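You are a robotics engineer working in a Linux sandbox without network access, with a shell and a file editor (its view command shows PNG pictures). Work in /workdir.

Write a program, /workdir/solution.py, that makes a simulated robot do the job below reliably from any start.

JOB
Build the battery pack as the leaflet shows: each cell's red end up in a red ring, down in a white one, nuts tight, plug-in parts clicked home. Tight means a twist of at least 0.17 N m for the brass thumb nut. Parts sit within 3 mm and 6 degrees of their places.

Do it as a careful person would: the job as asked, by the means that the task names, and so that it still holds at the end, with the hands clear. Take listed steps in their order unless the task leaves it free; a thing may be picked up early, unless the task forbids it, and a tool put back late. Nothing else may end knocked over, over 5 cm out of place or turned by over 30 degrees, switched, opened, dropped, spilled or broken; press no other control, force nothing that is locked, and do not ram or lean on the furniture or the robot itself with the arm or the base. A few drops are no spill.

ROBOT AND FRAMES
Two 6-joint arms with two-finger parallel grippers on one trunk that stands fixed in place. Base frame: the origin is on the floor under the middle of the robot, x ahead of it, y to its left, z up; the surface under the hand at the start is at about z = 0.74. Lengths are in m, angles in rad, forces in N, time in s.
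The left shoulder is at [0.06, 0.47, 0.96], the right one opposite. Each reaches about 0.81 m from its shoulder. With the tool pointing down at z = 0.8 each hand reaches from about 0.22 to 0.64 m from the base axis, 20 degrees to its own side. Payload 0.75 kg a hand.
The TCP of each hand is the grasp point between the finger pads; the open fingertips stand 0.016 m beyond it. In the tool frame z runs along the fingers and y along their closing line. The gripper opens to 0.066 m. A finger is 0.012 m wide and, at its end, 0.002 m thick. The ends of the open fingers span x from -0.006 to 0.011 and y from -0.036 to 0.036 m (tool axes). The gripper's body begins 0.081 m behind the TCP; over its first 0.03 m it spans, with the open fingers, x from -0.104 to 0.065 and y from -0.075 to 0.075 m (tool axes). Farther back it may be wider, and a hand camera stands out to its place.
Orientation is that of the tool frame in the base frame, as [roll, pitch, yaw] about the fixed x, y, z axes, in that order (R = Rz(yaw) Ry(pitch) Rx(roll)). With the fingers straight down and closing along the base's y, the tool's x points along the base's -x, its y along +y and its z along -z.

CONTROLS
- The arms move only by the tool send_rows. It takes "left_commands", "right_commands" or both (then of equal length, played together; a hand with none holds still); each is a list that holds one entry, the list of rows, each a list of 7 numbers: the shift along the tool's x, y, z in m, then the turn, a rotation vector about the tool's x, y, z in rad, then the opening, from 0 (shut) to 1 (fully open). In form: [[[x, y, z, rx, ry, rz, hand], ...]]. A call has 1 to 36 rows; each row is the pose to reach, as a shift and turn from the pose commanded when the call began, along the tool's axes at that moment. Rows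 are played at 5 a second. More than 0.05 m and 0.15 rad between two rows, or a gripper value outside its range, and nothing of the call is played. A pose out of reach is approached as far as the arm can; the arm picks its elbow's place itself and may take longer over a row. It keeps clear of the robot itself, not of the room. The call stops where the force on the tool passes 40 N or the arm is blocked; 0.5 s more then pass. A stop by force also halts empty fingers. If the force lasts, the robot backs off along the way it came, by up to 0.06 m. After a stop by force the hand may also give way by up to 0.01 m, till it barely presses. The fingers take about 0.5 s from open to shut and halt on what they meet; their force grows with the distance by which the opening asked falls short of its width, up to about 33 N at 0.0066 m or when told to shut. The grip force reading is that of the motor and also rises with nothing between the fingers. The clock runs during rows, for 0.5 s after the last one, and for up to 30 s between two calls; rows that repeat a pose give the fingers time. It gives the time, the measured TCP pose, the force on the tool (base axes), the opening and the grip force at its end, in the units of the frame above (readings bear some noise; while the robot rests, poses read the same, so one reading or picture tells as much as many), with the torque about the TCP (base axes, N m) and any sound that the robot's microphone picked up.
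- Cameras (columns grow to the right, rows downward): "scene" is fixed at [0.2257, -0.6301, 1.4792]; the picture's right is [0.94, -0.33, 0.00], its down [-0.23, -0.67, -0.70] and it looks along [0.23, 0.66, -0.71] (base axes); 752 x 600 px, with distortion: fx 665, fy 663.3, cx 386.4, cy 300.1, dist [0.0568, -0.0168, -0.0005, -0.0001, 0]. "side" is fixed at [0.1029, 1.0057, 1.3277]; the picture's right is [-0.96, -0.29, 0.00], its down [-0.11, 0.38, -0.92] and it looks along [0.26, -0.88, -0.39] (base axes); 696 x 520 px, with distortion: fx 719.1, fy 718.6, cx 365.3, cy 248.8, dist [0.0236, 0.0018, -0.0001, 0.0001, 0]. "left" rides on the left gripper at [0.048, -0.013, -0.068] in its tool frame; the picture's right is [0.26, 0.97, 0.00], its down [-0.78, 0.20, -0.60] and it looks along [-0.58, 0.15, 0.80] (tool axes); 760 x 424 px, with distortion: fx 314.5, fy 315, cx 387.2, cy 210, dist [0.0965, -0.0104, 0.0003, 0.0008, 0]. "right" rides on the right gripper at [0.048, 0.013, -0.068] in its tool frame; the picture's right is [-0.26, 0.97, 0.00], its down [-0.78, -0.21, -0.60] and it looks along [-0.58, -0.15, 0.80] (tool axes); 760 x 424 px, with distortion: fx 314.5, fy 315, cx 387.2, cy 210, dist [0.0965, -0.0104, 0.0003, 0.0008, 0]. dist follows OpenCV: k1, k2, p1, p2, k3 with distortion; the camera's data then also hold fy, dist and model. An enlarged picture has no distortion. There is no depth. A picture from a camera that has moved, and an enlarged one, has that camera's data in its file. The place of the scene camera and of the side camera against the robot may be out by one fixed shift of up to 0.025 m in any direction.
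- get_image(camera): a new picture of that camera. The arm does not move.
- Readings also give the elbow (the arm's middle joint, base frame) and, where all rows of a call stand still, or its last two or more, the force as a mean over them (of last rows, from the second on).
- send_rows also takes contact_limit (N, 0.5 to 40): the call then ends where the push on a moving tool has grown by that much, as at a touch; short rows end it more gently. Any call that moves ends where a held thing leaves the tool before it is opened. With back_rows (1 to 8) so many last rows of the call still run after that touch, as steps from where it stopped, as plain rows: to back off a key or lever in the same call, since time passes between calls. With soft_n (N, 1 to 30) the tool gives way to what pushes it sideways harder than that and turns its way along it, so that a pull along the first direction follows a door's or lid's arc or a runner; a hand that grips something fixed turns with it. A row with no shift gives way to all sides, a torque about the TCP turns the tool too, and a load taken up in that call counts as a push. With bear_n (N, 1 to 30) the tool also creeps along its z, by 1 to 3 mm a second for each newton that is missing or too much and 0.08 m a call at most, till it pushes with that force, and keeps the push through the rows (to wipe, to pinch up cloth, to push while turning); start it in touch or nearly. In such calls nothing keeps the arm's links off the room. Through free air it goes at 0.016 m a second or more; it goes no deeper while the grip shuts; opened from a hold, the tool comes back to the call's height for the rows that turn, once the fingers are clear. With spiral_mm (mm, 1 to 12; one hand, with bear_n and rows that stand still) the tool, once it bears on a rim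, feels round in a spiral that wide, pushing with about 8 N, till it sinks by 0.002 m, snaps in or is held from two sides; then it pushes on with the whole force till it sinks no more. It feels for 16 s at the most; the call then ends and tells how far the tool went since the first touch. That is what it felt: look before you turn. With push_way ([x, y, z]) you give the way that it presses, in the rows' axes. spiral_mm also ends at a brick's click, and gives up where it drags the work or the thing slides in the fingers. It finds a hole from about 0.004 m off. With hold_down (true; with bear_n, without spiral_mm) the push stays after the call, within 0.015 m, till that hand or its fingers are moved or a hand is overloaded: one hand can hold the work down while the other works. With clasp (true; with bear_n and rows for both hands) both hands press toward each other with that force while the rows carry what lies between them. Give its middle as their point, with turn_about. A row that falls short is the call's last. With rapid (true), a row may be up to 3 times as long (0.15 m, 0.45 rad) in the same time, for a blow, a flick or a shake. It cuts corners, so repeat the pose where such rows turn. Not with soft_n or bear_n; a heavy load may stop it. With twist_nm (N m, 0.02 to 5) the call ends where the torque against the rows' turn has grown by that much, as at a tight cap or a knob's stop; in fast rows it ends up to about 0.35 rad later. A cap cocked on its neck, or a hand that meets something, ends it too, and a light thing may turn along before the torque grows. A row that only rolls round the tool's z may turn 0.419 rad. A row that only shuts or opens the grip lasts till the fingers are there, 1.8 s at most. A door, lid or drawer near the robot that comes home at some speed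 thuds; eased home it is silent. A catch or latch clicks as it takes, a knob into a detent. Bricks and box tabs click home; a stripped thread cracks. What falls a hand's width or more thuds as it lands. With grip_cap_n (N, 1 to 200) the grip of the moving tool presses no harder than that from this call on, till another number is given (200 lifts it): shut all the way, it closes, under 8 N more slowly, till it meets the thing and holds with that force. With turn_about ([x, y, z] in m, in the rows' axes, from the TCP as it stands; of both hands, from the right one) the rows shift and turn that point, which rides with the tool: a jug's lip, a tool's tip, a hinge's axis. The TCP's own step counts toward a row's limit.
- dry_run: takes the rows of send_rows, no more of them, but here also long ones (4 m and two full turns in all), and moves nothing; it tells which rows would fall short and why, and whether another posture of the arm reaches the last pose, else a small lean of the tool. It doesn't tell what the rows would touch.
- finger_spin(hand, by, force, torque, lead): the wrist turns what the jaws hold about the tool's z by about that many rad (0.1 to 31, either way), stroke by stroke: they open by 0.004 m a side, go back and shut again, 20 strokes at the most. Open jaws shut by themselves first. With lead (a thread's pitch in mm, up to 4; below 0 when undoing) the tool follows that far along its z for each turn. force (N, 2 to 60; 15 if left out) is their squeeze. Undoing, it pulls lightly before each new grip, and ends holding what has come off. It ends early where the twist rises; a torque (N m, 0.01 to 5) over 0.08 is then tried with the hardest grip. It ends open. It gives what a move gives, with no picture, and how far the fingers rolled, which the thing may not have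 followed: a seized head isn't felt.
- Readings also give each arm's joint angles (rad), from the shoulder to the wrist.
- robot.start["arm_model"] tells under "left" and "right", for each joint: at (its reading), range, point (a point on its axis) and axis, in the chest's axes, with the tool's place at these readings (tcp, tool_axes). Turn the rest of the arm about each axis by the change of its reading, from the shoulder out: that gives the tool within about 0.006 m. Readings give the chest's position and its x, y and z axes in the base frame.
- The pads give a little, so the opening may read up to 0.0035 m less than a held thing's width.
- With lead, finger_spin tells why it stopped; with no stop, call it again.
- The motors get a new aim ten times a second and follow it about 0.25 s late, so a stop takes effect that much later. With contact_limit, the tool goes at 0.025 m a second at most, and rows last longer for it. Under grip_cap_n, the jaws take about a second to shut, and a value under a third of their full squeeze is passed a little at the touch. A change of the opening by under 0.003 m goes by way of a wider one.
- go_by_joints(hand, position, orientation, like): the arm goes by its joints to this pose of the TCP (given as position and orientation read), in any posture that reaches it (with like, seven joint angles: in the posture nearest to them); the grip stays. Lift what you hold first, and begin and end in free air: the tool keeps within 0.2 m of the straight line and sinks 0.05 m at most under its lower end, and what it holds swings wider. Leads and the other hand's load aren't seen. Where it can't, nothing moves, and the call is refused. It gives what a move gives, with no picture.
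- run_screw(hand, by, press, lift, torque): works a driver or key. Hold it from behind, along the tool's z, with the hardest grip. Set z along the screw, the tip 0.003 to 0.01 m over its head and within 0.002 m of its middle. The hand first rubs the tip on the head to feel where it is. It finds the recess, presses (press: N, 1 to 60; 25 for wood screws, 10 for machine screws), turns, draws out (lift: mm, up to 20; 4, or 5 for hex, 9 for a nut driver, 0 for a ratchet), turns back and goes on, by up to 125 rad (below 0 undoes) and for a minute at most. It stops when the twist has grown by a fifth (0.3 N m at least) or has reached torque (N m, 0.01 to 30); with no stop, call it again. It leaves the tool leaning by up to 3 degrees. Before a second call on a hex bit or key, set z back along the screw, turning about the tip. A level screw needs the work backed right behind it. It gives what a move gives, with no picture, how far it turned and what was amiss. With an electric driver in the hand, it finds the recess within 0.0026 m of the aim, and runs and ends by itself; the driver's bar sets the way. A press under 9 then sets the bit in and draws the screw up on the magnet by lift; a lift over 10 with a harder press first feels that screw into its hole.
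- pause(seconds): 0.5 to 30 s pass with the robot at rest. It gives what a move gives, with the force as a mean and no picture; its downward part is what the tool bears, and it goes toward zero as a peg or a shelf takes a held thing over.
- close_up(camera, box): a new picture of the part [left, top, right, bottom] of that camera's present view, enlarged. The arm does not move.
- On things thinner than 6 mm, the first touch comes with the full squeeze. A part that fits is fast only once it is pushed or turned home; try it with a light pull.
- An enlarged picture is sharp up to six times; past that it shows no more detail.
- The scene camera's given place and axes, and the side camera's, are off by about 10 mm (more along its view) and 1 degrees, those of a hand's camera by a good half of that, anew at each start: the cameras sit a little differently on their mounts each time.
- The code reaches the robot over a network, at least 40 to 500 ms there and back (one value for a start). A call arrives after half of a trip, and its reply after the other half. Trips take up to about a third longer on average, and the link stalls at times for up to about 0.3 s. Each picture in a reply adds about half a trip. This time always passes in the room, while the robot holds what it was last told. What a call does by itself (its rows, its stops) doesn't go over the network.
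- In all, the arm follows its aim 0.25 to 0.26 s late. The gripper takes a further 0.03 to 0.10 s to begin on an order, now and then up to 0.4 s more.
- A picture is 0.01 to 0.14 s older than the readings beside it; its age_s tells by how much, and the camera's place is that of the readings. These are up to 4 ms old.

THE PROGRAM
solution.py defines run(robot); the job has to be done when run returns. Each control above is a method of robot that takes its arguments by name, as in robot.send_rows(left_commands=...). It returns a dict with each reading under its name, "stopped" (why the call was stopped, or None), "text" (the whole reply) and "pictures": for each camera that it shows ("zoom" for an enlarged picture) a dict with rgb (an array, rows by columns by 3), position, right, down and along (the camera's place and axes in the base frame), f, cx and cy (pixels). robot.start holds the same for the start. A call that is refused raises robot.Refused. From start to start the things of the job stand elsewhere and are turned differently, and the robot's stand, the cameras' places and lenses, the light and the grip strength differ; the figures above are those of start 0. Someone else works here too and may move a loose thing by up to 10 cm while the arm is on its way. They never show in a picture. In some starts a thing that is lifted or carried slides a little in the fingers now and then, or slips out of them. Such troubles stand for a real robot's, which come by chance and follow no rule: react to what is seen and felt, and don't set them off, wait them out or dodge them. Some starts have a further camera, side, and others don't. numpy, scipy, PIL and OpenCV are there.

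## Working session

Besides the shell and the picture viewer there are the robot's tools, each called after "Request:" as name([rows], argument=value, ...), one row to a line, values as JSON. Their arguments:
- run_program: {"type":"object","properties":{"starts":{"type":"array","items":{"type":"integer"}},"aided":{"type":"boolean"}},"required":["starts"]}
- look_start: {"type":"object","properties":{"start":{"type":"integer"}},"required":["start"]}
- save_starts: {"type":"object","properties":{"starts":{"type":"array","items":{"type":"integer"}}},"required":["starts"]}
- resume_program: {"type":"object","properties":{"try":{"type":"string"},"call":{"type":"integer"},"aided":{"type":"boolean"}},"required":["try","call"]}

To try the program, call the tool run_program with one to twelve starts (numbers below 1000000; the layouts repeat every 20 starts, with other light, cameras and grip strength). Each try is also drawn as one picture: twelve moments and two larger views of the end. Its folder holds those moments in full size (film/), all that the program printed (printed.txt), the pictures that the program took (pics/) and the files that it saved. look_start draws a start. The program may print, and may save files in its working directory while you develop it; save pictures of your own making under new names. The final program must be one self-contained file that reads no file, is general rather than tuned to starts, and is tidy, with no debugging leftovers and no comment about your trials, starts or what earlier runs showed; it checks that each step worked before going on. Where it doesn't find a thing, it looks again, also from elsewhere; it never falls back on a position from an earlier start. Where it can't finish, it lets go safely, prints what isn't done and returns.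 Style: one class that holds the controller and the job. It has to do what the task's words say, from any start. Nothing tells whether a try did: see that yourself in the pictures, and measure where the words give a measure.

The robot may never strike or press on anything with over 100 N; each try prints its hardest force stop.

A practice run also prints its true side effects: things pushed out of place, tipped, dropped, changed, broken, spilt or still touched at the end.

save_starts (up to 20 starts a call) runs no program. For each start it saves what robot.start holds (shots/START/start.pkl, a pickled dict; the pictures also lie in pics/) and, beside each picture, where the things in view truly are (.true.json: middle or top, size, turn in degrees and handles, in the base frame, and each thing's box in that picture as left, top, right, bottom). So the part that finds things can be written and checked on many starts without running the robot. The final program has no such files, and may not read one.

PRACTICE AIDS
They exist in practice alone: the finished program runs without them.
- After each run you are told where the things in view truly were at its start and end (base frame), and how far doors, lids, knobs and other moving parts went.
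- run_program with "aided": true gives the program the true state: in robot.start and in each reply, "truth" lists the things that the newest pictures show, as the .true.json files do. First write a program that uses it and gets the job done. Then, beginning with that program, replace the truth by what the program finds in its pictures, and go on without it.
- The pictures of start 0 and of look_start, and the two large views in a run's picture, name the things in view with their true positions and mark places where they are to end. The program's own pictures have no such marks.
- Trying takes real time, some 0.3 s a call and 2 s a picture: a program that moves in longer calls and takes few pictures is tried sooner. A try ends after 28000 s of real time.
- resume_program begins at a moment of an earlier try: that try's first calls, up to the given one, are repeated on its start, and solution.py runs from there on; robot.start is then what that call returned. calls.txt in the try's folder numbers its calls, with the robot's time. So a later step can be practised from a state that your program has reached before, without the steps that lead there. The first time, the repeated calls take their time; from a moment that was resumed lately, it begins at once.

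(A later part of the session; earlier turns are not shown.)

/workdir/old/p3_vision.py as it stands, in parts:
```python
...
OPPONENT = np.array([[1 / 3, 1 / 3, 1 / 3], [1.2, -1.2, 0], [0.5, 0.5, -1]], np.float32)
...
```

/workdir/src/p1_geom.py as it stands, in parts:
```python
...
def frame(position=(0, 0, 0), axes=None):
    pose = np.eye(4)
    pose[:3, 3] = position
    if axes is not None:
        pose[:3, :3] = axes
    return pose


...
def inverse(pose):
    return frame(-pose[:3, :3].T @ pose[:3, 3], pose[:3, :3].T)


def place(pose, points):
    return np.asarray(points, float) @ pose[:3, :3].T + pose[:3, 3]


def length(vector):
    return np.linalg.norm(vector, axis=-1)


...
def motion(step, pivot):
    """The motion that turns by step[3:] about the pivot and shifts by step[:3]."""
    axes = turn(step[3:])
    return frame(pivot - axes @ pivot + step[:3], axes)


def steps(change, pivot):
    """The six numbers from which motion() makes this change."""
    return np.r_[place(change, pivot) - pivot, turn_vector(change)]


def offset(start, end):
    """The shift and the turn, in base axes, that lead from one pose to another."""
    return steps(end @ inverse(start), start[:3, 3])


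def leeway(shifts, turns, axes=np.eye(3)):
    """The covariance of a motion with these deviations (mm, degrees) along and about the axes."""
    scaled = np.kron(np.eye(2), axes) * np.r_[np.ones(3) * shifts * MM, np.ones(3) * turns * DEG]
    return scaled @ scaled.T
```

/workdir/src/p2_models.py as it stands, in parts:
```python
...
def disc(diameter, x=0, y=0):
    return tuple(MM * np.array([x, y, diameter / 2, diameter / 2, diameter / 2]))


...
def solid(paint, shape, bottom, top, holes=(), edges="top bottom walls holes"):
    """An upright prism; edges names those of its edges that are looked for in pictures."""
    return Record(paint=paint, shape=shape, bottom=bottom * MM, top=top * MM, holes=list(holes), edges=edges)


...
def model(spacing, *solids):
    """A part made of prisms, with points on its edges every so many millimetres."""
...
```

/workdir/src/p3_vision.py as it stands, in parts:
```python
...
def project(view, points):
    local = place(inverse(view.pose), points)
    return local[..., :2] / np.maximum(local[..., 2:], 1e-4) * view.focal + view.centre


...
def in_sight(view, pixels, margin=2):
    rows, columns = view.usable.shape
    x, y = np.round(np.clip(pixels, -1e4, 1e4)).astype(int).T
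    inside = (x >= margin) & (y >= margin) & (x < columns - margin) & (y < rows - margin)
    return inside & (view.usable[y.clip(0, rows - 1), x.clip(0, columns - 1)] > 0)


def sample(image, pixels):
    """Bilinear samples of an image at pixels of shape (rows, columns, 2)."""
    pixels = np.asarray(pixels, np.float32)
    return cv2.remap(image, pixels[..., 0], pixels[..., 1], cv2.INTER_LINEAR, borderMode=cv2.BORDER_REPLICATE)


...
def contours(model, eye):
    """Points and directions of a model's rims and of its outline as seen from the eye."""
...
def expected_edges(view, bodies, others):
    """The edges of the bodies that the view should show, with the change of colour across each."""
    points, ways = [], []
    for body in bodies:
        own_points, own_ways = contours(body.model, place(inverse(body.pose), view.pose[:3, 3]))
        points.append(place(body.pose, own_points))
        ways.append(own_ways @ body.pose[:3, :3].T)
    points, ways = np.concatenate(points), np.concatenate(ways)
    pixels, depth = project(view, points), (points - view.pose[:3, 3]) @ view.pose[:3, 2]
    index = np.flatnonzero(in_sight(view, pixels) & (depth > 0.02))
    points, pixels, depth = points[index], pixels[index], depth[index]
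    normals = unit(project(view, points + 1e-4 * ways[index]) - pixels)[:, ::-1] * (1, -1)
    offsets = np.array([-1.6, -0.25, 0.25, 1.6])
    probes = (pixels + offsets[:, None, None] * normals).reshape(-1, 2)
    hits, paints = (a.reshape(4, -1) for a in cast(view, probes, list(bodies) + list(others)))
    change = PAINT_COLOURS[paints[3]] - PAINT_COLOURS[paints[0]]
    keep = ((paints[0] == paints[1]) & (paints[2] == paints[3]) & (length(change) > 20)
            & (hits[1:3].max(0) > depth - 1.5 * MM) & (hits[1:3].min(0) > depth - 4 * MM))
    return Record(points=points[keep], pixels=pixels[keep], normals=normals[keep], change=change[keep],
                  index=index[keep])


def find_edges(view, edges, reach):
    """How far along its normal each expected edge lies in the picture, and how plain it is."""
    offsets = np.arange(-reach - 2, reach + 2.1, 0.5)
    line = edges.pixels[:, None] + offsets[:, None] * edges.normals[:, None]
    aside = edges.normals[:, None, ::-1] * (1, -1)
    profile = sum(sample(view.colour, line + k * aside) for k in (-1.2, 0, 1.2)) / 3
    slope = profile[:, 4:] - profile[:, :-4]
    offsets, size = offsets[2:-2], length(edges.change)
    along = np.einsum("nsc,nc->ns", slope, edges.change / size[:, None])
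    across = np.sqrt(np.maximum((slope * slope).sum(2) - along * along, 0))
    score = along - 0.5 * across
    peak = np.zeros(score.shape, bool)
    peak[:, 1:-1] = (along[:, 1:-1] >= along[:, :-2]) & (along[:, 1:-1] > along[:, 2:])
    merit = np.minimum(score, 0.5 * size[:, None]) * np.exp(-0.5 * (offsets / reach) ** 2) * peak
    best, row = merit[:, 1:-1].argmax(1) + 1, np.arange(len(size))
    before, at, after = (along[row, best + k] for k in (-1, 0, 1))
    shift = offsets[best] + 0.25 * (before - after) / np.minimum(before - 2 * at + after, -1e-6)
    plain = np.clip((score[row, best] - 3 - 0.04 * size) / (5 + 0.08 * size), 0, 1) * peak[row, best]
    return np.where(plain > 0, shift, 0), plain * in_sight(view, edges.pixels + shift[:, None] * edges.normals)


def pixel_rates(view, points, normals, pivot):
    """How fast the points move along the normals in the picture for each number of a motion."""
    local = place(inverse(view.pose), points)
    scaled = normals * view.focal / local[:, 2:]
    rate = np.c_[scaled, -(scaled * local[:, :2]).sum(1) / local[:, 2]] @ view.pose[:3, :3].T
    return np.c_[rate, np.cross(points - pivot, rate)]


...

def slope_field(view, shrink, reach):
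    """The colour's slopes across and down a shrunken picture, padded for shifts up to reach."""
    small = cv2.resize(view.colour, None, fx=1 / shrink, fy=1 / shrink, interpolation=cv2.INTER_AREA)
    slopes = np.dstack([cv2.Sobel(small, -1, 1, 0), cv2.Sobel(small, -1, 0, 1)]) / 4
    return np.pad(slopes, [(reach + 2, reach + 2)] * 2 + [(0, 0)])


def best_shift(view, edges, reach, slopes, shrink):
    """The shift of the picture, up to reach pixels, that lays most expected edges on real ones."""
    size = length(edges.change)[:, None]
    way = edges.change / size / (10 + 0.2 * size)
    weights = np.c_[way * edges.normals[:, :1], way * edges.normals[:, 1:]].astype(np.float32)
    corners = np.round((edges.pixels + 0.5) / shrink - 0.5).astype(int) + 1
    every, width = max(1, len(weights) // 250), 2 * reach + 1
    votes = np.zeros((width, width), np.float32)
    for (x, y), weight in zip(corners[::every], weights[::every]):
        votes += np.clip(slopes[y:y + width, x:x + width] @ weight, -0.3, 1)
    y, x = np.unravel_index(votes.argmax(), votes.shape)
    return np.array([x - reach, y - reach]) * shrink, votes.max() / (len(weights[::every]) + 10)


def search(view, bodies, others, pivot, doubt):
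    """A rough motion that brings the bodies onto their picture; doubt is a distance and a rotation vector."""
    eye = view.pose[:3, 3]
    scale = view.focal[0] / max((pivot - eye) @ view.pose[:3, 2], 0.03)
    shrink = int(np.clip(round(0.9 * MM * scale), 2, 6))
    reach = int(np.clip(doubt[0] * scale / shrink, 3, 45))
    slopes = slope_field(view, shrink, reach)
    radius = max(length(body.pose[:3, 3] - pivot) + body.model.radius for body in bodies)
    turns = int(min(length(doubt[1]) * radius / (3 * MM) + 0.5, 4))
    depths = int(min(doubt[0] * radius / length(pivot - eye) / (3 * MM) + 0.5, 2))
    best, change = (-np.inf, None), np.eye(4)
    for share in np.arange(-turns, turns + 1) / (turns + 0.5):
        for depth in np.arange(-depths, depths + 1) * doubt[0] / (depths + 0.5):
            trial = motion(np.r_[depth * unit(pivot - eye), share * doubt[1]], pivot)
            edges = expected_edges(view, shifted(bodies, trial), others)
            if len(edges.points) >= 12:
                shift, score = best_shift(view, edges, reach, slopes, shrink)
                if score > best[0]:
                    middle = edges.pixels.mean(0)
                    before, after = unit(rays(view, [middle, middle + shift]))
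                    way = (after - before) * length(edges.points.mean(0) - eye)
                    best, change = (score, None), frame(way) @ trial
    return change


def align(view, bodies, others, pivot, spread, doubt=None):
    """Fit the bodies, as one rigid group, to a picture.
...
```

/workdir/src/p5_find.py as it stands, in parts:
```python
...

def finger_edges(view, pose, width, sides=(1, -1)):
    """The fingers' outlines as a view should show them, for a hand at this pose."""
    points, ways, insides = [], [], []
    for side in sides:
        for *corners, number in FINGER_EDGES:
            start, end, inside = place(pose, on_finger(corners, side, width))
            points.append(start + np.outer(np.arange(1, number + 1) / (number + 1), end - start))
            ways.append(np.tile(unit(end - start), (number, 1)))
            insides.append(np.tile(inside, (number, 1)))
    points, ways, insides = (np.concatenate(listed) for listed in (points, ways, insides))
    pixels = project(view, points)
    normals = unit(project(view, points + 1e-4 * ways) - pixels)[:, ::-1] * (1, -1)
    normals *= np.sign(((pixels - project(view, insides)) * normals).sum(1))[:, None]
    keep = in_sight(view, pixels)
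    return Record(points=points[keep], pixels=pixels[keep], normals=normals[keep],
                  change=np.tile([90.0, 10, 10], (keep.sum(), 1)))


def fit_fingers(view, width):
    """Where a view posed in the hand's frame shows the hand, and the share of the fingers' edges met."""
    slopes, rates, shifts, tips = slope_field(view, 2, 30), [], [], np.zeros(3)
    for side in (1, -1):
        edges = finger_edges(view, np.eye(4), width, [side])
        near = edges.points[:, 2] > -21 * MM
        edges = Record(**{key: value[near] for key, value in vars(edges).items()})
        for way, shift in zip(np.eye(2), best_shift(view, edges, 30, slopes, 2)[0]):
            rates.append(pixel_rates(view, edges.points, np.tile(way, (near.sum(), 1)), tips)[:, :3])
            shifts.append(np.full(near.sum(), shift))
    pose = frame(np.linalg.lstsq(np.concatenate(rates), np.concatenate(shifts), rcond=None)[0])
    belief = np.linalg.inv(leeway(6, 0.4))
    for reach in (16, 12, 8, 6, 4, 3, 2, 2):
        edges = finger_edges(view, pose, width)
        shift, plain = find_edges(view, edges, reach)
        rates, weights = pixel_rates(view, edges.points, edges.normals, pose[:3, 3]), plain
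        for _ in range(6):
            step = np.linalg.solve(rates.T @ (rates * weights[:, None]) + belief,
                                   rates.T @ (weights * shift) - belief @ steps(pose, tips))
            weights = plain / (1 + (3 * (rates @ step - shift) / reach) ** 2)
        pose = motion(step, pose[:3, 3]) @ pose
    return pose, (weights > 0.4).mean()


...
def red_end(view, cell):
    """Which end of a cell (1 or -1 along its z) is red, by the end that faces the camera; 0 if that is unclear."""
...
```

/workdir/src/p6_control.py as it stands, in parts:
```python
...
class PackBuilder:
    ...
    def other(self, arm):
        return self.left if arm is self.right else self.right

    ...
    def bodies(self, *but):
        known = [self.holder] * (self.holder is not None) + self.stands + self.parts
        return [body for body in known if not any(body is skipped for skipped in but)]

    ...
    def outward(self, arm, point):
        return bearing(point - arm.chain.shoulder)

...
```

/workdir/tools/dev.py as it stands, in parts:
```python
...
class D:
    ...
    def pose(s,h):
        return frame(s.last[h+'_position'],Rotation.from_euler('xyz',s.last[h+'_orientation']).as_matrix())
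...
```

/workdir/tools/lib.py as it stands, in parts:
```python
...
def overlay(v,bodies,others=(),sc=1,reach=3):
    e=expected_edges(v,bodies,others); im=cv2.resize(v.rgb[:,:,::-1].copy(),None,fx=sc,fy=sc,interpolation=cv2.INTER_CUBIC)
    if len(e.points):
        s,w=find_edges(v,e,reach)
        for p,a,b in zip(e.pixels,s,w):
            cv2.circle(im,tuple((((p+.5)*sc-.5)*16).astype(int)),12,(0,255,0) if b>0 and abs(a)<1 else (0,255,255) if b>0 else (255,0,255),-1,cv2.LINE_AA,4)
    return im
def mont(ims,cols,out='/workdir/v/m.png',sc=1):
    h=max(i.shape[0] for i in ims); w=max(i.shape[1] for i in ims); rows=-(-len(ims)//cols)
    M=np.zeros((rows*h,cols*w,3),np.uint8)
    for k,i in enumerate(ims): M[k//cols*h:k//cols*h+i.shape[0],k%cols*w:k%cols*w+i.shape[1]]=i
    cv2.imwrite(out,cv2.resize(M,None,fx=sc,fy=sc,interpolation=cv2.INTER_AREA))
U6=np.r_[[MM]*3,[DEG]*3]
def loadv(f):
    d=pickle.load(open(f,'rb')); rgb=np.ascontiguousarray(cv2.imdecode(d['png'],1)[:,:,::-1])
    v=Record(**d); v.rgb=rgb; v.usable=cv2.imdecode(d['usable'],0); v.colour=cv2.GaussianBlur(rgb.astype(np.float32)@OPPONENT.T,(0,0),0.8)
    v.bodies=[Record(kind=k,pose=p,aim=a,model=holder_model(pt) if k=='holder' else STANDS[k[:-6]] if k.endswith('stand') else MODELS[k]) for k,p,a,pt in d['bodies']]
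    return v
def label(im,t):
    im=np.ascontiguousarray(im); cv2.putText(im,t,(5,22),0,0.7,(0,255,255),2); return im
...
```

```bash
cd /workdir && grep -v " rms\| cal " runs/010_start12/log.txt | cut -c1-220 | tail -n +20
```

```text
40 t79 seen nut [613.7  81.6 745.5] 135 [np.float64(0.78)]
40 t79 fit v0040 fuse 0.85 69 [ 1.1 -1.5  0.1  0.  -0.   4.4] [1.  0.8 0.9 0.5 0.5 2.8]
40 t79 seen fuse [ 574.  -206.3  750. ] -176 [np.float64(0.85)]
41 t86 REPLY send_rows None | ["left joints allow a turn about the tool's z of: [3.316, -2.618]"]
43 t88 fit v0043 nut 0.98 88 [-1.7 -1.  -0.8 -0.  -0.  -0. ] [0.6 0.3 0.9 0.5 0.5 8. ]
43 t88 seen nut [559.2  81.7 745.1] -90 [np.float64(0.98)]
43 t88 fit v0043 board 0.21 36 [-6.   9.5 -1.2  0.1  0.2 -0.2] [0.7 1.5 0.9 0.5 0.5 1.3]
43 t88 fit v0043 board 0.59 87 [-1.4 -2.6  0.5 -0.2 -0.1 -0.9] [0.7 1.3 0.9 0.5 0.5 1.4]
43 t88 seen board [ 574.6 -327.8  759.9] -1 [np.float64(0.21), np.float64(0.59)]
45 t95 REPLY send_rows None | ["left joints allow a turn about the tool's z of: [3.491, -2.443]"]
46 t95 fit v0046 cell 0.84 108 [-2.3 -0.8 -0.3 -0.   0.   0.4] [0.5 0.2 0.9 0.5 0.5 0.4]
46 t95 seen cell [477.6 248.4 755. ] -90 [np.float64(0.84)]
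46 t95 fit v0046 cell 0.86 105 [-2.8 -1.  -0.3 -0.   0.1  0.3] [0.5 0.1 0.9 0.5 0.5 0.4]
46 t95 seen cell [477.1 198.2 755. ] -90 [np.float64(0.86)]
46 t95 fit v0046 cell 0.83 105 [-2.6 -1.2 -0.3 -0.   0.   0.3] [0.5 0.2 0.9 0.5 0.5 0.3]
46 t95 seen cell [477.4 148.  755. ] -90 [np.float64(0.83)]
46 t95 fit v0046 plate 0.97 164 [ 0.4 -1.1 -0.2  0.   0.1  0.3] [0.7 0.2 0.9 0.5 0.5 0.6]
46 t95 seen plate [587.5 228.8 745.7] 0 [np.float64(0.97)]
47 t98 REPLY send_rows None | ["left joints allow a turn about the tool's z of: [3.665, -2.269]"]
48 t98 fit v0048 cell 0.85 107 [-1.9 -1.1 -0.4 -0.   0.1  0.4] [0.5 0.2 0.9 0.5 0.5 0.4]
48 t98 seen cell [377.1 248.  754.8] -90 [np.float64(0.85)]
48 t98 fit v0048 cell 0.85 107 [-2.8 -1.3 -0.1 -0.   0.   0.4] [0.5 0.1 0.9 0.5 0.5 0.3]
48 t98 seen cell [377.7 197.7 755.1] -90 [np.float64(0.85)]
48 t98 fit v0048 plate 0.77 130 [ 1.  -1.1 -0.3 -0.1  0.1 -0.2] [1.1 0.2 0.9 0.5 0.5 0.7]
48 t98 seen plate [587.7 143.7 745.6] 0 [np.float64(0.77)]
51 t104 REPLY send_rows None | ["right joints allow a turn about the tool's z of: [2.618, -3.491]"]
52 t104 fit v0052 cover 0.25 71 [-0.4 -0.4  0.1 -0.   0.   0.2] [0.3 0.8 1.  0.5 0.5 0.2]
52 t104 fit v0052 cover 0.36 102 [-0.5 -0.4  0.3  0.  -0.1  0.2] [0.3 0.9 0.9 0.5 0.5 0.2]
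52 t104 seen cover [ 465.5 -292.4  756. ] 0 [np.float64(0.25), np.float64(0.36)]
52 t104 fit v0052 probe 0.63 59 [-0.6 -0.9 -0.3 -0.1 -0.  -0. ] [0.8 0.4 1.  0.5 0.5 8. ]
52 t104 seen probe [ 574.9 -259.2  747.7] -90 [np.float64(0.63)]
53 t107 REPLY send_rows None | ["right joints allow a turn about the tool's z of: [2.443, -3.665]"]
54 t107 fit v0054 grid 0.91 357 [-0.7 -1.2  0.6  0.  -0.1  0.4] [0.2 0.2 0.6 0.4 0.5 0.2]
54 t107 seen grid [ 369.4 -269.7  756.5] -180 [np.float64(0.91)]
54 t107 fit v0054 cover 0.64 286 [ 0.7 -0.9  0.2 -0.  -0.2 -0.2] [0.4 0.3 0.7 0.4 0.4 0.3]
54 t107 fit v0054 cover 0.97 426 [ 0.7 -0.9  0.2  0.  -0.2 -0.2] [0.5 0.3 0.7 0.4 0.4 0.3]
54 t107 seen cover [ 464.4 -269.3  756.1] 0 [np.float64(0.64), np.float64(0.97)]
57 t114 REPLY send_rows None | ["left joints allow a turn about the tool's z of: [3.142, -2.793]"]
63 t123 REPLY send_rows None | ["right joints allow a turn about the tool's z of: [2.793, -3.142]"]
67 t128 REPLY send_rows None | ["right joints allow a turn about the tool's z of: [2.967, -3.142]"]
72 t135 fit v0072 cell 0.8 95 [-3.2 -0.2 -0.6 -0.   0.   0.8] [0.8 0.7 0.9 0.5 0.5 0.7]
72 t135 seen cell [477.6  98.2 754.6] 91 [np.float64(0.8)]
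98 t173 CHECKPOINT prepared time 173.4 real 227 cpu 25
98 t173 SEAT [525.6  -4.1 788.5] -1 30.0 45.0
100 t178 fit v0100 cell 0.55 95 [-0.9 -0.8  1.   0.  -0.1 -0.1] [0.2 0.1 0.3 0.7 0.4 0.1]
100 t178 red end [-1. -0. -0.]
101 t186 REPLY send_rows None | ["left joints allow a turn about the tool's z of: [0.524, -5.411]"]
102 t186 fit v0102 cell 0.63 93 [ 1.6  0.3  0.1  0.  -0.5  0. ] [0.1 0.1 0.3 0.7 0.6 0.1]
102 t186   settle left [  4.1  -2.5 -18.2  -0.2   0.1   0.2]
103 t189   settle left [ 0.1 -0.4 -3.6 -0.2  0.1  0.1]
104 t190   settle left [ 0.  -0.2  0.5 -0.1 -0.2 -0.1]
104 t190   settle left [  0.   -0.2 -21.5  -0.1  -0.2  -0.1]
105 t192   settle left [-2.6  2.3 -6.1  0.4  0.2 -0. ]
106 t193   settle left [-2.2  1.5 -2.5  0.3  0.4 -0.2]
107 t194   settle left [-0.1 -0.3 -0.5  0.   0.1 -0. ]
108 t196 gripped cell 16.9
111 t210 REPLY send_rows None | ["left joints allow a turn about the tool's z of: [4.189, -1.92]"]
113 t218 REPLY send_rows None | ["right joints allow a turn about the tool's z of: [5.411, -0.524]"]
114 t218 handover v0114 0.26 [ 1.4  2.7 -1.1 -1.2 -0.2 -0.2]
114 t218 red end 1 -1
114 t218   settle right [ 2.8 28.  -4.8 -0.7  0.4 -0.6]
115 t220   settle right [-1.7  0.4 -2.8 -0.1 -0.2  0.4]
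116 t222   settle right [-0.9 -0.2 -0.8 -0.1  0.2  0.1]
116 t222   settle right [  0.8  19.6 -10.2  -0.1   0.2   0.1]
117 t223   settle right [ 2.4  0.4 -1.1  0.2 -0.  -0.3]
118 t225   settle right [ 0.9 -0.8  0.4  0.1 -0.2 -0.1]
119 t226   settle right [-0.8 -0.7  0.1 -0.  -0.2  0.1]
120 t227   settle right [-1.8  0.1  0.2 -0.  -0.2  0.1]
121 t228   settle right [-0.8 -0.3  0.7  0.2  0.4 -0.1]
122 t230   settle right [-0.4 -0.6  0.2 -0.  -0.1 -0.2]
123 t232 gripped cell 16.9
127 t246 REPLY send_rows None | ["right joints allow a turn about the tool's z of: [3.142, -2.967]"]
128 t246 fit v0128 cell 0.68 77 [-2.2 -1.5  2.2  2.4 -2.1  0.3] [0.3 0.2 0.2 0.2 0.2 1.5]
128 t246 grip [ 8.8  0.6 11.8] [26.  -0.1 51. ]
128 t246 seat v0128 0.74 29 [-0.3 -0.5  0.8  0.   0.1  0. ] [0.5 0.5 1.1 0.2 0.2 0.3]
128 t246   settle right [ 6.6  1.7 -9.6 -1.7  1.4 -0.3]
129 t248   settle right [-0.3  0.4 -1.   0.1 -0.1 -0. ]
129 t248   settle right [ -0.3   0.4 -39.    0.1  -0.1  -0. ]
130 t250   settle right [-1.   0.8 -5.4  0.   0.  -0. ]
131 t251   settle right [-1.1  1.  -1.   0.   0.   0.2]
132 t252   settle right [ 0.7 -0.7  1.   0.   0.   0.2]
133 t252 fit v0133 cell 0.71 79 [ 0.2  0.2 -0.3 -0.2  0.3  0. ] [0.2 0.1 0.2 0.1 0.2 1.5]
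133 t252 grip [ 8.8  0.6 12.1] [26.4  0.  50.9]
133 t252 seat v0133 0.95 123 [ 0.2 -0.   0.8 -0.2  0.1 -0. ] [0.1 0.1 0.2 0.1 0.1 0.1]
133 t252   settle right [ 2.1  0.2 -5.9  0.2 -0.2  0. ]
134 t255   settle right [ 0.1 -0.1  0.1  0.   0.2 -0.4]
135 t257 in [ -0.2  -0.  -11.8  -0.1  -0.1  -0. ] [-0.1, -0.3, 3.3]
136 t259 in [-0.1 -0.1 -1.5 -0.1 -0.1  0.1] [-4.1, -4.8, 7.2]
139 t263 fit v0139 cell 0.74 83 [-2.1 -1.   2.5 -1.   1.9  0. ] [0.2 0.1 0.1 0.2 0.2 2. ]
139 t263 CHECKPOINT cell139 time 263.3 real 331 cpu 27
139 t263 SEAT [525.7 -30.1 788.5] 1 25.0 45.0
140 t267 REPLY send_rows None | ["left joints allow a turn about the tool's z of: [4.712, -1.396]"]
141 t267 fit v0141 cell 0.5 74 [-1.2 -1.2  2.1  0.  -0.6 -0.3] [0.2 0.1 0.4 0.7 0.3 0.1]
141 t267 red end [1. 0. 0.]
142 t275 REPLY send_rows None | ["left joints allow a turn about the tool's z of: [0.524, -5.585]"]
143 t275 fit v0143 cell 0.7 110 [ 1.9  0.8 -0.1  0.  -0.4  0.3] [0.1 0.  0.3 0.7 0.4 0.1]
143 t275   settle left [  3.4  -0.6 -16.2  -0.2  -0.1   0.4]
144 t278   settle left [-1.6  0.1 -4.8  0.1  0.2  0.2]
145 t279   settle left [-3.2  1.5 -2.9  0.5  0.7  0.2]
146 t280   settle left [-1.5  0.8 -0.1  0.4  0.2 -0.1]
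147 t281   settle left [ 1.7 -1.2  1.1 -0.1 -0.7 -0.2]
148 t283   settle left [ 1.2 -1.2  1.1 -0.1 -0.5 -0.3]
149 t284   settle left [ 1.2 -1.2  1.1 -0.3 -0.5 -0.2]
150 t285   settle left [ 1.4  0.5  0.9 -0.4 -0.1  0.1]
151 t286   settle left [-0.8  0.9  1.   0.   0.2  0.3]
152 t288   settle left [-0.9  0.9  0.9  0.   0.2  0.3]
152 t288   settle left [ -0.9   0.9 -21.1   0.    0.2   0.3]
153 t289   settle left [ -2.3   1.4 -10.    0.3   0.2   0.1]
154 t291   settle left [-0.6  0.5 -2.4  0.4  0.4  0.1]
155 t292   settle left [ 0.6 -0.4  0.3  0.2  0.1 -0.4]
156 t294   settle left [ 0.7 -1.3  1.1 -0.1  0.  -0.2]
157 t295   settle left [ 1.3 -1.2  1.1 -0.2 -0.1 -0.1]
158 t296   settle left [ 1.  -0.9  0.7 -0.3 -0.1  0. ]
159 t297   settle left [ 1.2 -0.3  0.6 -0.1 -0.1 -0.1]
160 t299   settle left [-1.1  0.4 -0.7 -0.   0.1  0.1]
161 t300   settle left [-1.3  0.6 -0.6  0.1  0.1  0.1]
162 t302 gripped cell 16.9
165 t316 REPLY send_rows None | ["left joints allow a turn about the tool's z of: [3.491, -2.618]"]
168 t326 REPLY send_rows None | ["right joints allow a turn about the tool's z of: [5.236, -0.698]"]
169 t326 handover v0169 0.58 [ 0.2 -4.2  1.2  2.5 -0.7 -0.4]
169 t326 red end 1 1
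169 t326   settle right [ 1.4 16.8 -7.   3.5 -0.1 -1.3]
170 t329 REPLY send_rows None | ["right joints allow a turn about the tool's z of: [5.411, -0.698]"]
170 t329   settle right [-1.3 -0.5 -1.1  0.1 -0.1  0.4]
170 t329   settle right [  0.2  19.1 -11.    0.1  -0.1   0.4]
171 t331   settle right [ 0.3 -0.  -1.5 -0.1  0.   0.2]
172 t332 gripped cell 16.9
177 t347 fit v0177 cell 0.81 108 [ 1.   2.  -2.7 -0.2  0.3  0.3] [0.2 0.1 0.2 0.1 0.2 1.5]
177 t347 grip [ 7.8  0.7 20.2] [-24.9  -0.1 -51.6]
177 t347 seat v0177 0.76 67 [ 0.1  0.3  0.4 -0.3  0.2 -0. ] [0.3 0.3 0.5 0.2 0.1 0.2]
177 t347   settle right [ 1.5  2.7 -3.   0.7 -0.6 -0.1]
178 t349   settle right [ 0.9 -0.5 -0.1  0.4 -0.2  0.1]
178 t349   settle right [  0.9  -0.5 -38.1   0.4  -0.2   0.1]
179 t351   settle right [ 1.  -1.6 -4.9 -0.3 -0.2 -0. ]
180 t352   settle right [-0.5  0.9 -1.6  0.1  0.2 -0.2]
181 t352 fit v0181 cell 0.86 115 [-0.   0.1 -0.  -0.2  0.   0.1] [0.2 0.1 0.2 0.1 0.2 1.5]
181 t352 grip [ 7.8  0.8 20.3] [-25.   -0.  -51.6]
181 t352 seat v0181 0.87 152 [ 0.2  0.   0.7 -0.1  0.1 -0. ] [0.1 0.1 0.2 0.1 0.1 0.1]
181 t352   settle right [ 0.7  1.1 -8.2  0.3 -0.1 -0.2]
182 t355   settle right [-0.4  0.3 -0.9  0.  -0.  -0. ]
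183 t357 in [ -0.4   0.1 -10.1  -0.1   0.1   0.1] [2.5, 1.4, 3.4]
184 t359 in [-1.3 -1.1 -4.  -0.3  0.2  0.2] [-2.2, -2.3, 10.7]
187 t364 fit v0187 cell 0.63 79 [-1.9 -1.1  2.5 -0.1  0.3 -0. ] [0.2 0.1 0.2 0.2 0.2 2. ]
187 t364 CHECKPOINT cell187 time 363.6 real 429 cpu 29
187 t364 CHECKPOINT end time 363.6 real 429 cpu 29
```

View /workdir/runs/010_start12/film.png

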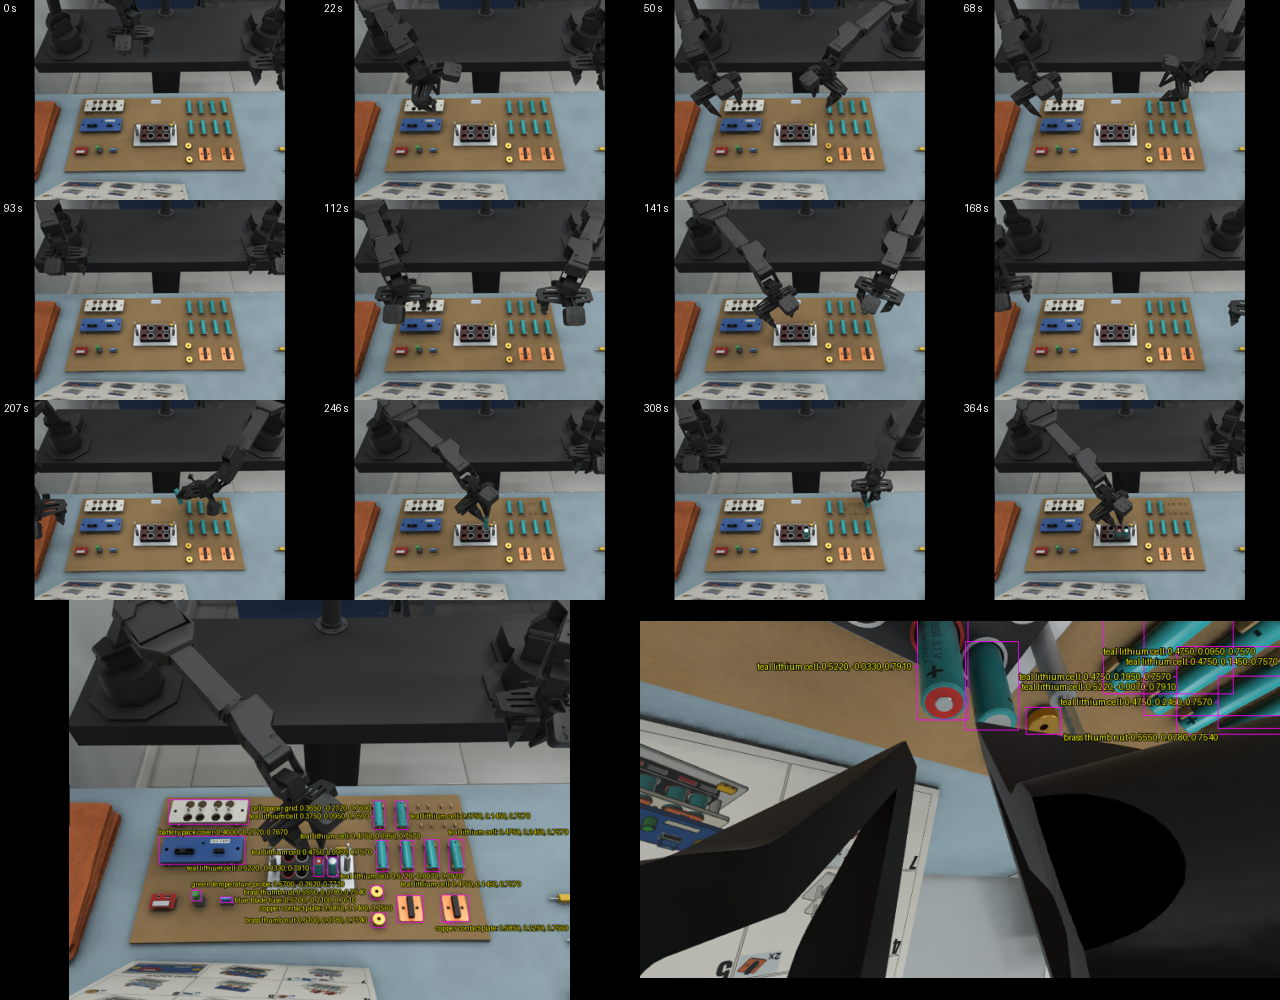

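```bash
cd /workdir && cat > tools/show.py <<'E'
exec(open('/workdir/tools/lib.py').read())
# show.py run cols scale v1 v2:kind ...
run=glob.glob('/workdir/runs/%s*'%sys.argv[1])[0]; ims=[]
for a in sys.argv[4:]:
    n,_,kind=a.partition(':')
    v=loadv('%s/v%04d.pkl'%(run,int(n)))
    if kind:
        bs=[b for b in v.bodies if b.kind in kind.split(',')]; im=overlay(v,bs,[b for b in v.bodies if not any(b is c for c in bs)])
    else: im=v.rgb[:,:,::-1].copy()
    ims.append(label(im,n))
mont(ims,int(sys.argv[2]),sc=float(sys.argv[3]))
E
python3 tools/show.py 010 2 1 100:cell 102:cell 114:cell 169:cell 181:cell,holder 187:cell
```

```text
(no output)
```

View /workdir/v/m.png

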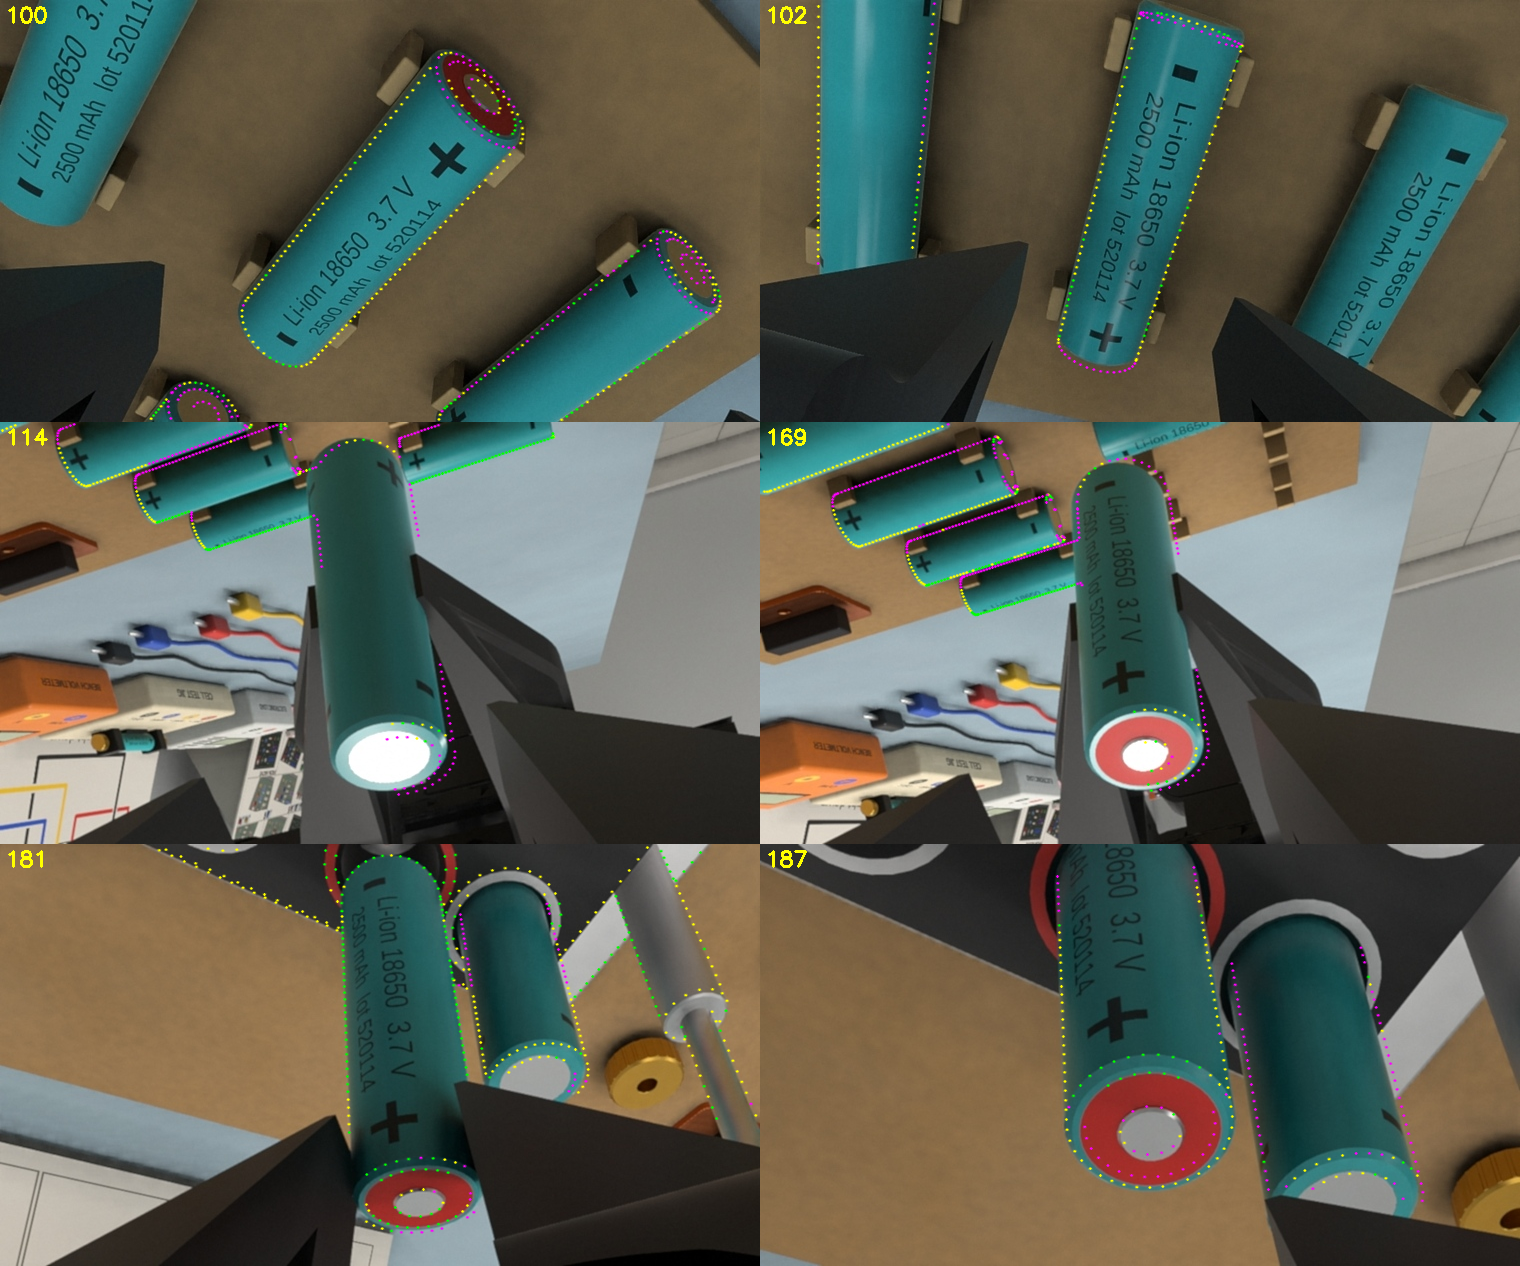

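```bash
cd /workdir && python3 - <<'E'
s=open('src/p3_vision.py').read()
s=s.replace('''    return Record(points=points[keep], pixels=pixels[keep], normals=normals[keep], change=change[keep],
                  index=index[keep])
''','''    outward = np.isinf(hits[3]) * 1 - np.isinf(hits[0])
    inner = PAINT_COLOURS[np.where(outward > 0, paints[0], paints[3])]
    return chosen(Record(points=points, pixels=pixels, normals=normals, change=change, outward=outward, inner=inner,
                         index=index), keep)


def chosen(edges, keep):
    return Record(**{key: values[keep] for key, values in vars(edges).items()})


def unlikeness(colours, paints):
    """How far colours are from paints that may be lit more or less."""
    shade = ((colours * paints).sum(-1) / (paints * paints).sum(-1)).clip(0.35, 1.7)
    return length(colours - shade[..., None] * paints) / (shade * length(paints) + 25)
''')
a=s.index('def find_edges'); b=s.index('def pixel_rates')
s=s[:a]+'''def find_edges(view, edges, reach):
    """How far along its normal each expected edge lies in the picture, and how plain it is.

    An edge counts if the colour changes as expected or, on an outline, from the part's paint to any other."""
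    offsets = np.arange(-reach - 3.5, reach + 3.6, 0.5)
    line = edges.pixels[:, None] + offsets[:, None] * edges.normals[:, None]
    aside = edges.normals[:, None, ::-1] * (1, -1)
    profile = sum(sample(view.colour, line + k * aside) for k in (-1.2, 0, 1.2)) / 3
    slope = profile[:, 7:-3] - profile[:, 3:-7]
    offsets, size, steepness = offsets[5:-5], length(edges.change), length(slope)
    along = np.einsum("nsc,nc->ns", slope, edges.change / size[:, None])
    unlike = unlikeness(profile, edges.inner[:, None])
    before, after = unlike[:, :-10], unlike[:, 10:]
    outline = (edges.outward[:, None] * (after - before) / 0.2).clip(0, 1) * (np.minimum(before, after) < 0.3)
    score = np.maximum(along - 0.5 * np.sqrt(np.maximum(steepness ** 2 - along ** 2, 0)), 0.8 * outline * steepness)
    peak = np.zeros(score.shape, bool)
    peak[:, 1:-1] = (steepness[:, 1:-1] >= steepness[:, :-2]) & (steepness[:, 1:-1] > steepness[:, 2:])
    merit = np.minimum(score, 0.5 * size[:, None]) * np.exp(-0.5 * (offsets / reach) ** 2) * peak
    best, row = merit[:, 1:-1].argmax(1) + 1, np.arange(len(size))
    before, at, after = (steepness[row, best + k] for k in (-1, 0, 1))
    shift = offsets[best] + 0.25 * (before - after) / np.minimum(before - 2 * at + after, -1e-6)
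    plain = np.clip((score[row, best] - 3 - 0.04 * size) / (5 + 0.08 * size), 0, 1) * peak[row, best]
    return np.where(plain > 0, shift, 0), plain * in_sight(view, edges.pixels + shift[:, None] * edges.normals)


'''+s[b:]
a=s.index('def slope_field'); b=s.index('def search')
s=s[:a]+'''def slope_field(view, shrink, reach, paint=None):
    """The slopes, across and down a shrunken picture, of its colour and of its unlikeness to a paint."""
    small = cv2.resize(view.colour, None, fx=1 / shrink, fy=1 / shrink, interpolation=cv2.INTER_AREA)
    small = np.dstack([small, np.float32(unlikeness(small, paint).clip(0.15, 0.55))])
    slopes = np.dstack([cv2.Sobel(small, -1, 1, 0), cv2.Sobel(small, -1, 0, 1)]) / 4
    return np.pad(slopes, [(reach + 2, reach + 2)] * 2 + [(0, 0)])


def best_shift(edges, reach, slopes, shrink, paint):
    """The shift of the picture, up to reach pixels, that lays most expected edges on real ones."""
    size = length(edges.change)[:, None]
    ways = np.zeros((len(size), 4, 2))
    ways[:, :3, 0] = edges.change / size / (10 + 0.2 * size)
    ways[:, 3, 1] = 4 * edges.outward * (unlikeness(edges.inner, paint) < 0.05)
    weights = np.concatenate([ways * edges.normals[:, k, None, None] for k in (0, 1)], axis=1).astype(np.float32)
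    origins = np.round((edges.pixels + 0.5) / shrink - 0.5).astype(int) + 1
    every, width = max(1, len(weights) // 250), 2 * reach + 1
    votes = np.zeros((width, width), np.float32)
    for (x, y), weight in zip(origins[::every], weights[::every]):
        both = slopes[y:y + width, x:x + width] @ weight
        votes += np.clip(np.maximum(both[..., 0], both[..., 1] - 0.1), -0.3, 1)
    y, x = np.unravel_index(votes.argmax(), votes.shape)
    return np.array([x - reach, y - reach]) * shrink, votes.max() / (len(weights[::every]) + 10)


'''+s[b:]
s=s.replace("def slope_field(view, shrink, reach, paint=None)","def slope_field(view, shrink, reach, paint)")
s=s.replace('''    slopes = slope_field(view, shrink, reach)
''','''    paint = OPPONENT @ COLOURS[bodies[0].model.solids[0].paint]
    slopes = slope_field(view, shrink, reach, paint)
''').replace("best_shift(view, edges, reach, slopes, shrink)","best_shift(edges, reach, slopes, shrink, paint)")
open('src/p3_vision.py','w').write(s)
s=open('src/p5_find.py').read()
s=s.replace('''    keep = in_sight(view, pixels)
    return Record(points=points[keep], pixels=pixels[keep], normals=normals[keep],
                  change=np.tile([90.0, 10, 10], (keep.sum(), 1)))
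''','''    return chosen(Record(points=points, pixels=pixels, normals=normals, outward=np.zeros(len(points)),
                         change=np.tile([90.0, 10, 10], (len(points), 1)), inner=np.tile(BLACK, (len(points), 1))),
                  in_sight(view, pixels))
''')
s=s.replace("slope_field(view, 2, 30), []","slope_field(view, 2, 30, BLACK), []")
s=s.replace('''        near = edges.points[:, 2] > -21 * MM
        edges = Record(**{key: value[near] for key, value in vars(edges).items()})
        for way, shift in zip(np.eye(2), best_shift(view, edges, 30, slopes, 2)[0]):
            rates.append(pixel_rates(view, edges.points, np.tile(way, (near.sum(), 1)), tips)[:, :3])
            shifts.append(np.full(near.sum(), shift))
''','''        edges = chosen(edges, edges.points[:, 2] > -21 * MM)
        for way, shift in zip(np.eye(2), best_shift(edges, 30, slopes, 2, BLACK)[0]):
            rates.append(pixel_rates(view, edges.points, np.tile(way, (len(edges.points), 1)), tips)[:, :3])
            shifts.append(np.full(len(edges.points), shift))
''')
s=s.replace("def finger_edges(",'BLACK = OPPONENT @ COLOURS["black"]\n\n\ndef finger_edges(')
open('src/p5_find.py','w').write(s)
s=open('src/p6_control.py').read()
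s=s.replace("chosen","order")
open('src/p6_control.py','w').write(s)
E
cat > tools/dimfit.py <<'E'
# joint fit of model dimensions; cases: (view, body pose, spread about the body's origin, others)
def dimfit(build,p0,cases,sig=None,rounds=7,show=None):
    names=list(p0); p=np.array([p0[k] for k in names],float); P0=p.copy(); n=len(p)
    sig=np.array([(sig or {}).get(k,1.5) for k in names])
    mk=lambda q:build(**dict(zip(names,q)))
    poses=[c[1].copy() for c in cases]
    for it in range(rounds):
        m=mk(p); ms=[mk(p+1e-4*e) for e in np.eye(n)]
        N=n+6*len(cases); H=np.zeros((N,N)); g=np.zeros(N); H[:n,:n]=np.diag(sig**-2.); g[:n]=-(p-P0)/sig**2; shares=[]
        for i,(v,T0,spread,others) in enumerate(cases):
            T=poses[i]; b=Record(model=m,pose=T); sl=slice(n+6*i,n+6*i+6)
            B=np.linalg.inv(spread); H[sl,sl]+=B; g[sl]-=B@offset(T0,T)
            e=expected_edges(v,[b],others)
            if len(e.points)<10: continue
            reach=[10,8,6,4,3,3,3,3,3,3][it]
            s,w=find_edges(v,e,reach); shares.append((w*(abs(s)<1)).mean()); w=w/(1+(s/(.5*reach))**2)
            eye=place(inverse(T),v.pose[:3,3]); c0=contours(m,eye)[0]
            J=np.zeros((len(s),N))
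            for k,mm in enumerate(ms):
                c1=contours(mm,eye)[0]
                if len(c1)==len(c0): J[:,k]=((project(v,place(T,c1[e.index]))-e.pixels)*e.normals).sum(1)/1e-4
            J[:,sl]=pixel_rates(v,e.points,e.normals,T[:3,3]); t=1/(.25*(1+w.sum()/25))
            H+=t*J.T@(J*w[:,None]); g+=t*J.T@(w*s)
        d=np.linalg.solve(H,g); p+=d[:n]
        poses=[motion(d[n+6*i:n+6*i+6],T[:3,3])@T for i,T in enumerate(poses)]
    C=np.sqrt(np.diag(np.linalg.inv(H)))
    print(', '.join('%s=%.2f(%.2f)'%x for x in zip(names,p,C))); print('shares',np.array(shares))
    for c,T in zip(cases,poses): print(offset(c[1],T)/U6)
    if show: mont([overlay(c[0],[Record(model=mk(p),pose=T)],c[3]) for c,T in zip(cases,poses)],show[0],sc=show[1])
    return poses
def onholder(v):
    "correct the view's pose by the holder"
    h=v.bodies[0]; r=align(v,[h],v.bodies[1:],h.pose[:3,3],leeway(2,.4),(4*MM,0*EZ))
    print('holder',round(r.share,2),steps(r.change,h.pose[:3,3])/U6)
    v.pose=inverse(r.change)@v.pose; v.hand=inverse(r.change)@v.hand; return r
E
cat > /tmp/a.py <<'E'
exec(open('tools/lib.py').read()); exec(open('tools/dimfit.py').read())
def build(D,L,Dr,zr,Db,zb,Dm,zm):
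    return model(1.5, solid("teal", disc(D), -L, L),solid("red", disc(Dr), L, zr, edges="top"), solid("alloy", disc(Db), zr, zb, edges="top"),solid("alloy", disc(Dm), -zm, -L, edges="bottom"))
cases=[]
for n in (100,102,141,143,114,169,133,181,139,187):
    v=loadv('runs/010_start12/v%04d.pkl'%n)
    cs=[b for b in v.bodies if b.kind=='cell']
    mid=np.array(v.usable.shape[::-1])/2
    c=min(cs,key=lambda b:length(project(v,b.pose[:3,3])-mid)+1000*length(b.pose[:3,3]-v.pose[:3,3]))
    ot=[b for b in v.bodies if b is not c]
    T=c.pose.copy()
    if n in(100,141):
        T=T@frame(axes=np.diag([1,-1,-1])) if red_end(v,c)<0 else T
    if n in(139,187): onholder(v); sp=leeway((.4,.4,.3),1); T[2,3]=v.level+.0429
    elif n in(100,102,141,143): T[2,3]=v.level+.0093; sp=leeway((3,3,.8),(.5,.5,3))
    else:
        c.model=build(18.3,31.6,14.6,32.1,6.4,32.5,13.5,32.4)
        r=align(v,[c],ot,T[:3,3],leeway(5,3),(10*MM,0*EZ)); print(n,r.share,steps(r.change,T[:3,3])/U6); T=r.change@T; sp=leeway(4,3)
    cases.append((v,T,sp,ot))
P=dimfit(build,dict(D=18.3,L=31.6,Dr=14.6,zr=32.1,Db=6.4,zb=32.5,Dm=13.5,zm=32.4),cases,show=(3,.7))
for c,T in zip(cases,P): print((inverse(c[0].hand)@T)[:3,3]/MM)
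E
python3 /tmp/a.py; python3 -c "
import json,glob
d=json.load(open(glob.glob('/workdir/shots/0/pics/*scene.true.json')[0])); print(str(d)[:600])"
```

```text
114 0.45133871801270303 [ 2.3   7.16 -2.07 -2.9   0.13 -0.07]
169 0.6981451979067698 [ 0.9  -0.62  0.17  1.46 -0.42 -0.23]
133 0.6894175181674924 [ 1.98  1.22 -2.28 -1.    1.72  0.  ]
181 0.7741648299163852 [ 1.34  0.95 -1.61 -0.83  0.88  0.  ]
holder 0.87 [ 0.23  0.39  0.4  -0.05  0.12 -0.09]
holder 0.96 [ 0.04 -0.1   0.96 -0.22  0.15 -0.09]
D=18.23(0.03), L=31.51(0.07), Dr=15.05(0.05), zr=32.31(0.08), Db=6.78(0.07), zb=32.86(0.08), Dm=12.72(0.05), zm=32.17(0.08)
shares [0.55 0.63 0.46 0.63 0.43 0.7  0.73 0.81 0.76 0.79]
[ 0.12 -0.56 -0.16 -0.    0.04  0.01]
[ 0.89  0.07 -0.44 -0.    0.08 -0.08]
[ 0.16 -0.37 -1.1  -0.    0.37  0.13]
[ 0.88  0.69  0.11  0.01 -0.65  0.4 ]
[ 0.2   1.48 -0.35 -0.83  0.1   0.02]
[ 0.25  1.44 -0.56 -0.61  0.07  0.02]
[-0.64 -0.38  0.7   0.28 -0.55  0.  ]
[ 0.33  0.13 -0.56 -0.03  0.4  -0.01]
[-0.57 -0.29  0.33 -0.14  0.31 -0.  ]
[-0.54 -0.2  -0.46  0.16  0.04  0.  ]
[ -7.33 -12.27  69.34]
[ 3.32  2.78 36.66]
[ -7.94 -14.82  70.38]
[ 2.43  0.84 34.66]
[ 0.8  -1.47 71.09]
[ 1.59 -1.79 62.02]
[ 8.13  0.26 13.93]
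[ 6.99  0.31 23.01]
[23.81 -2.75 45.58]
[20.04  0.3  52.89]
{'time_s': 0.0, 'things': [{'name': 'teal lithium cell', 'centre': [0.375, 0.245, 0.757], 'size': [0.018, 0.018, 0.065], 'yaw': 90.0, 'tilt': 90, 'foot_top_z': [0.748, 0.766], 'box': [296, 235, 334, 252]}, {'name': 'teal lithium cell', 'centre': [0.375, 0.195, 0.757], 'size': [0.018, 0.018, 0.065], 'yaw': 90.0, 'tilt': 90, 'foot_top_z': [0.748, 0.766], 'box': [303, 253, 344, 270]}, {'name': 'teal lithium cell', 'centre': [0.375, 0.145, 0.757], 'size': [0.018, 0.018, 0.065], 'yaw': 90.0, 'tilt': 90, 'foot_top_z': [0.748, 0.766], 'box': [310, 271, 352, 290]}, {'name': 'teal lithium cell', 'centr
```

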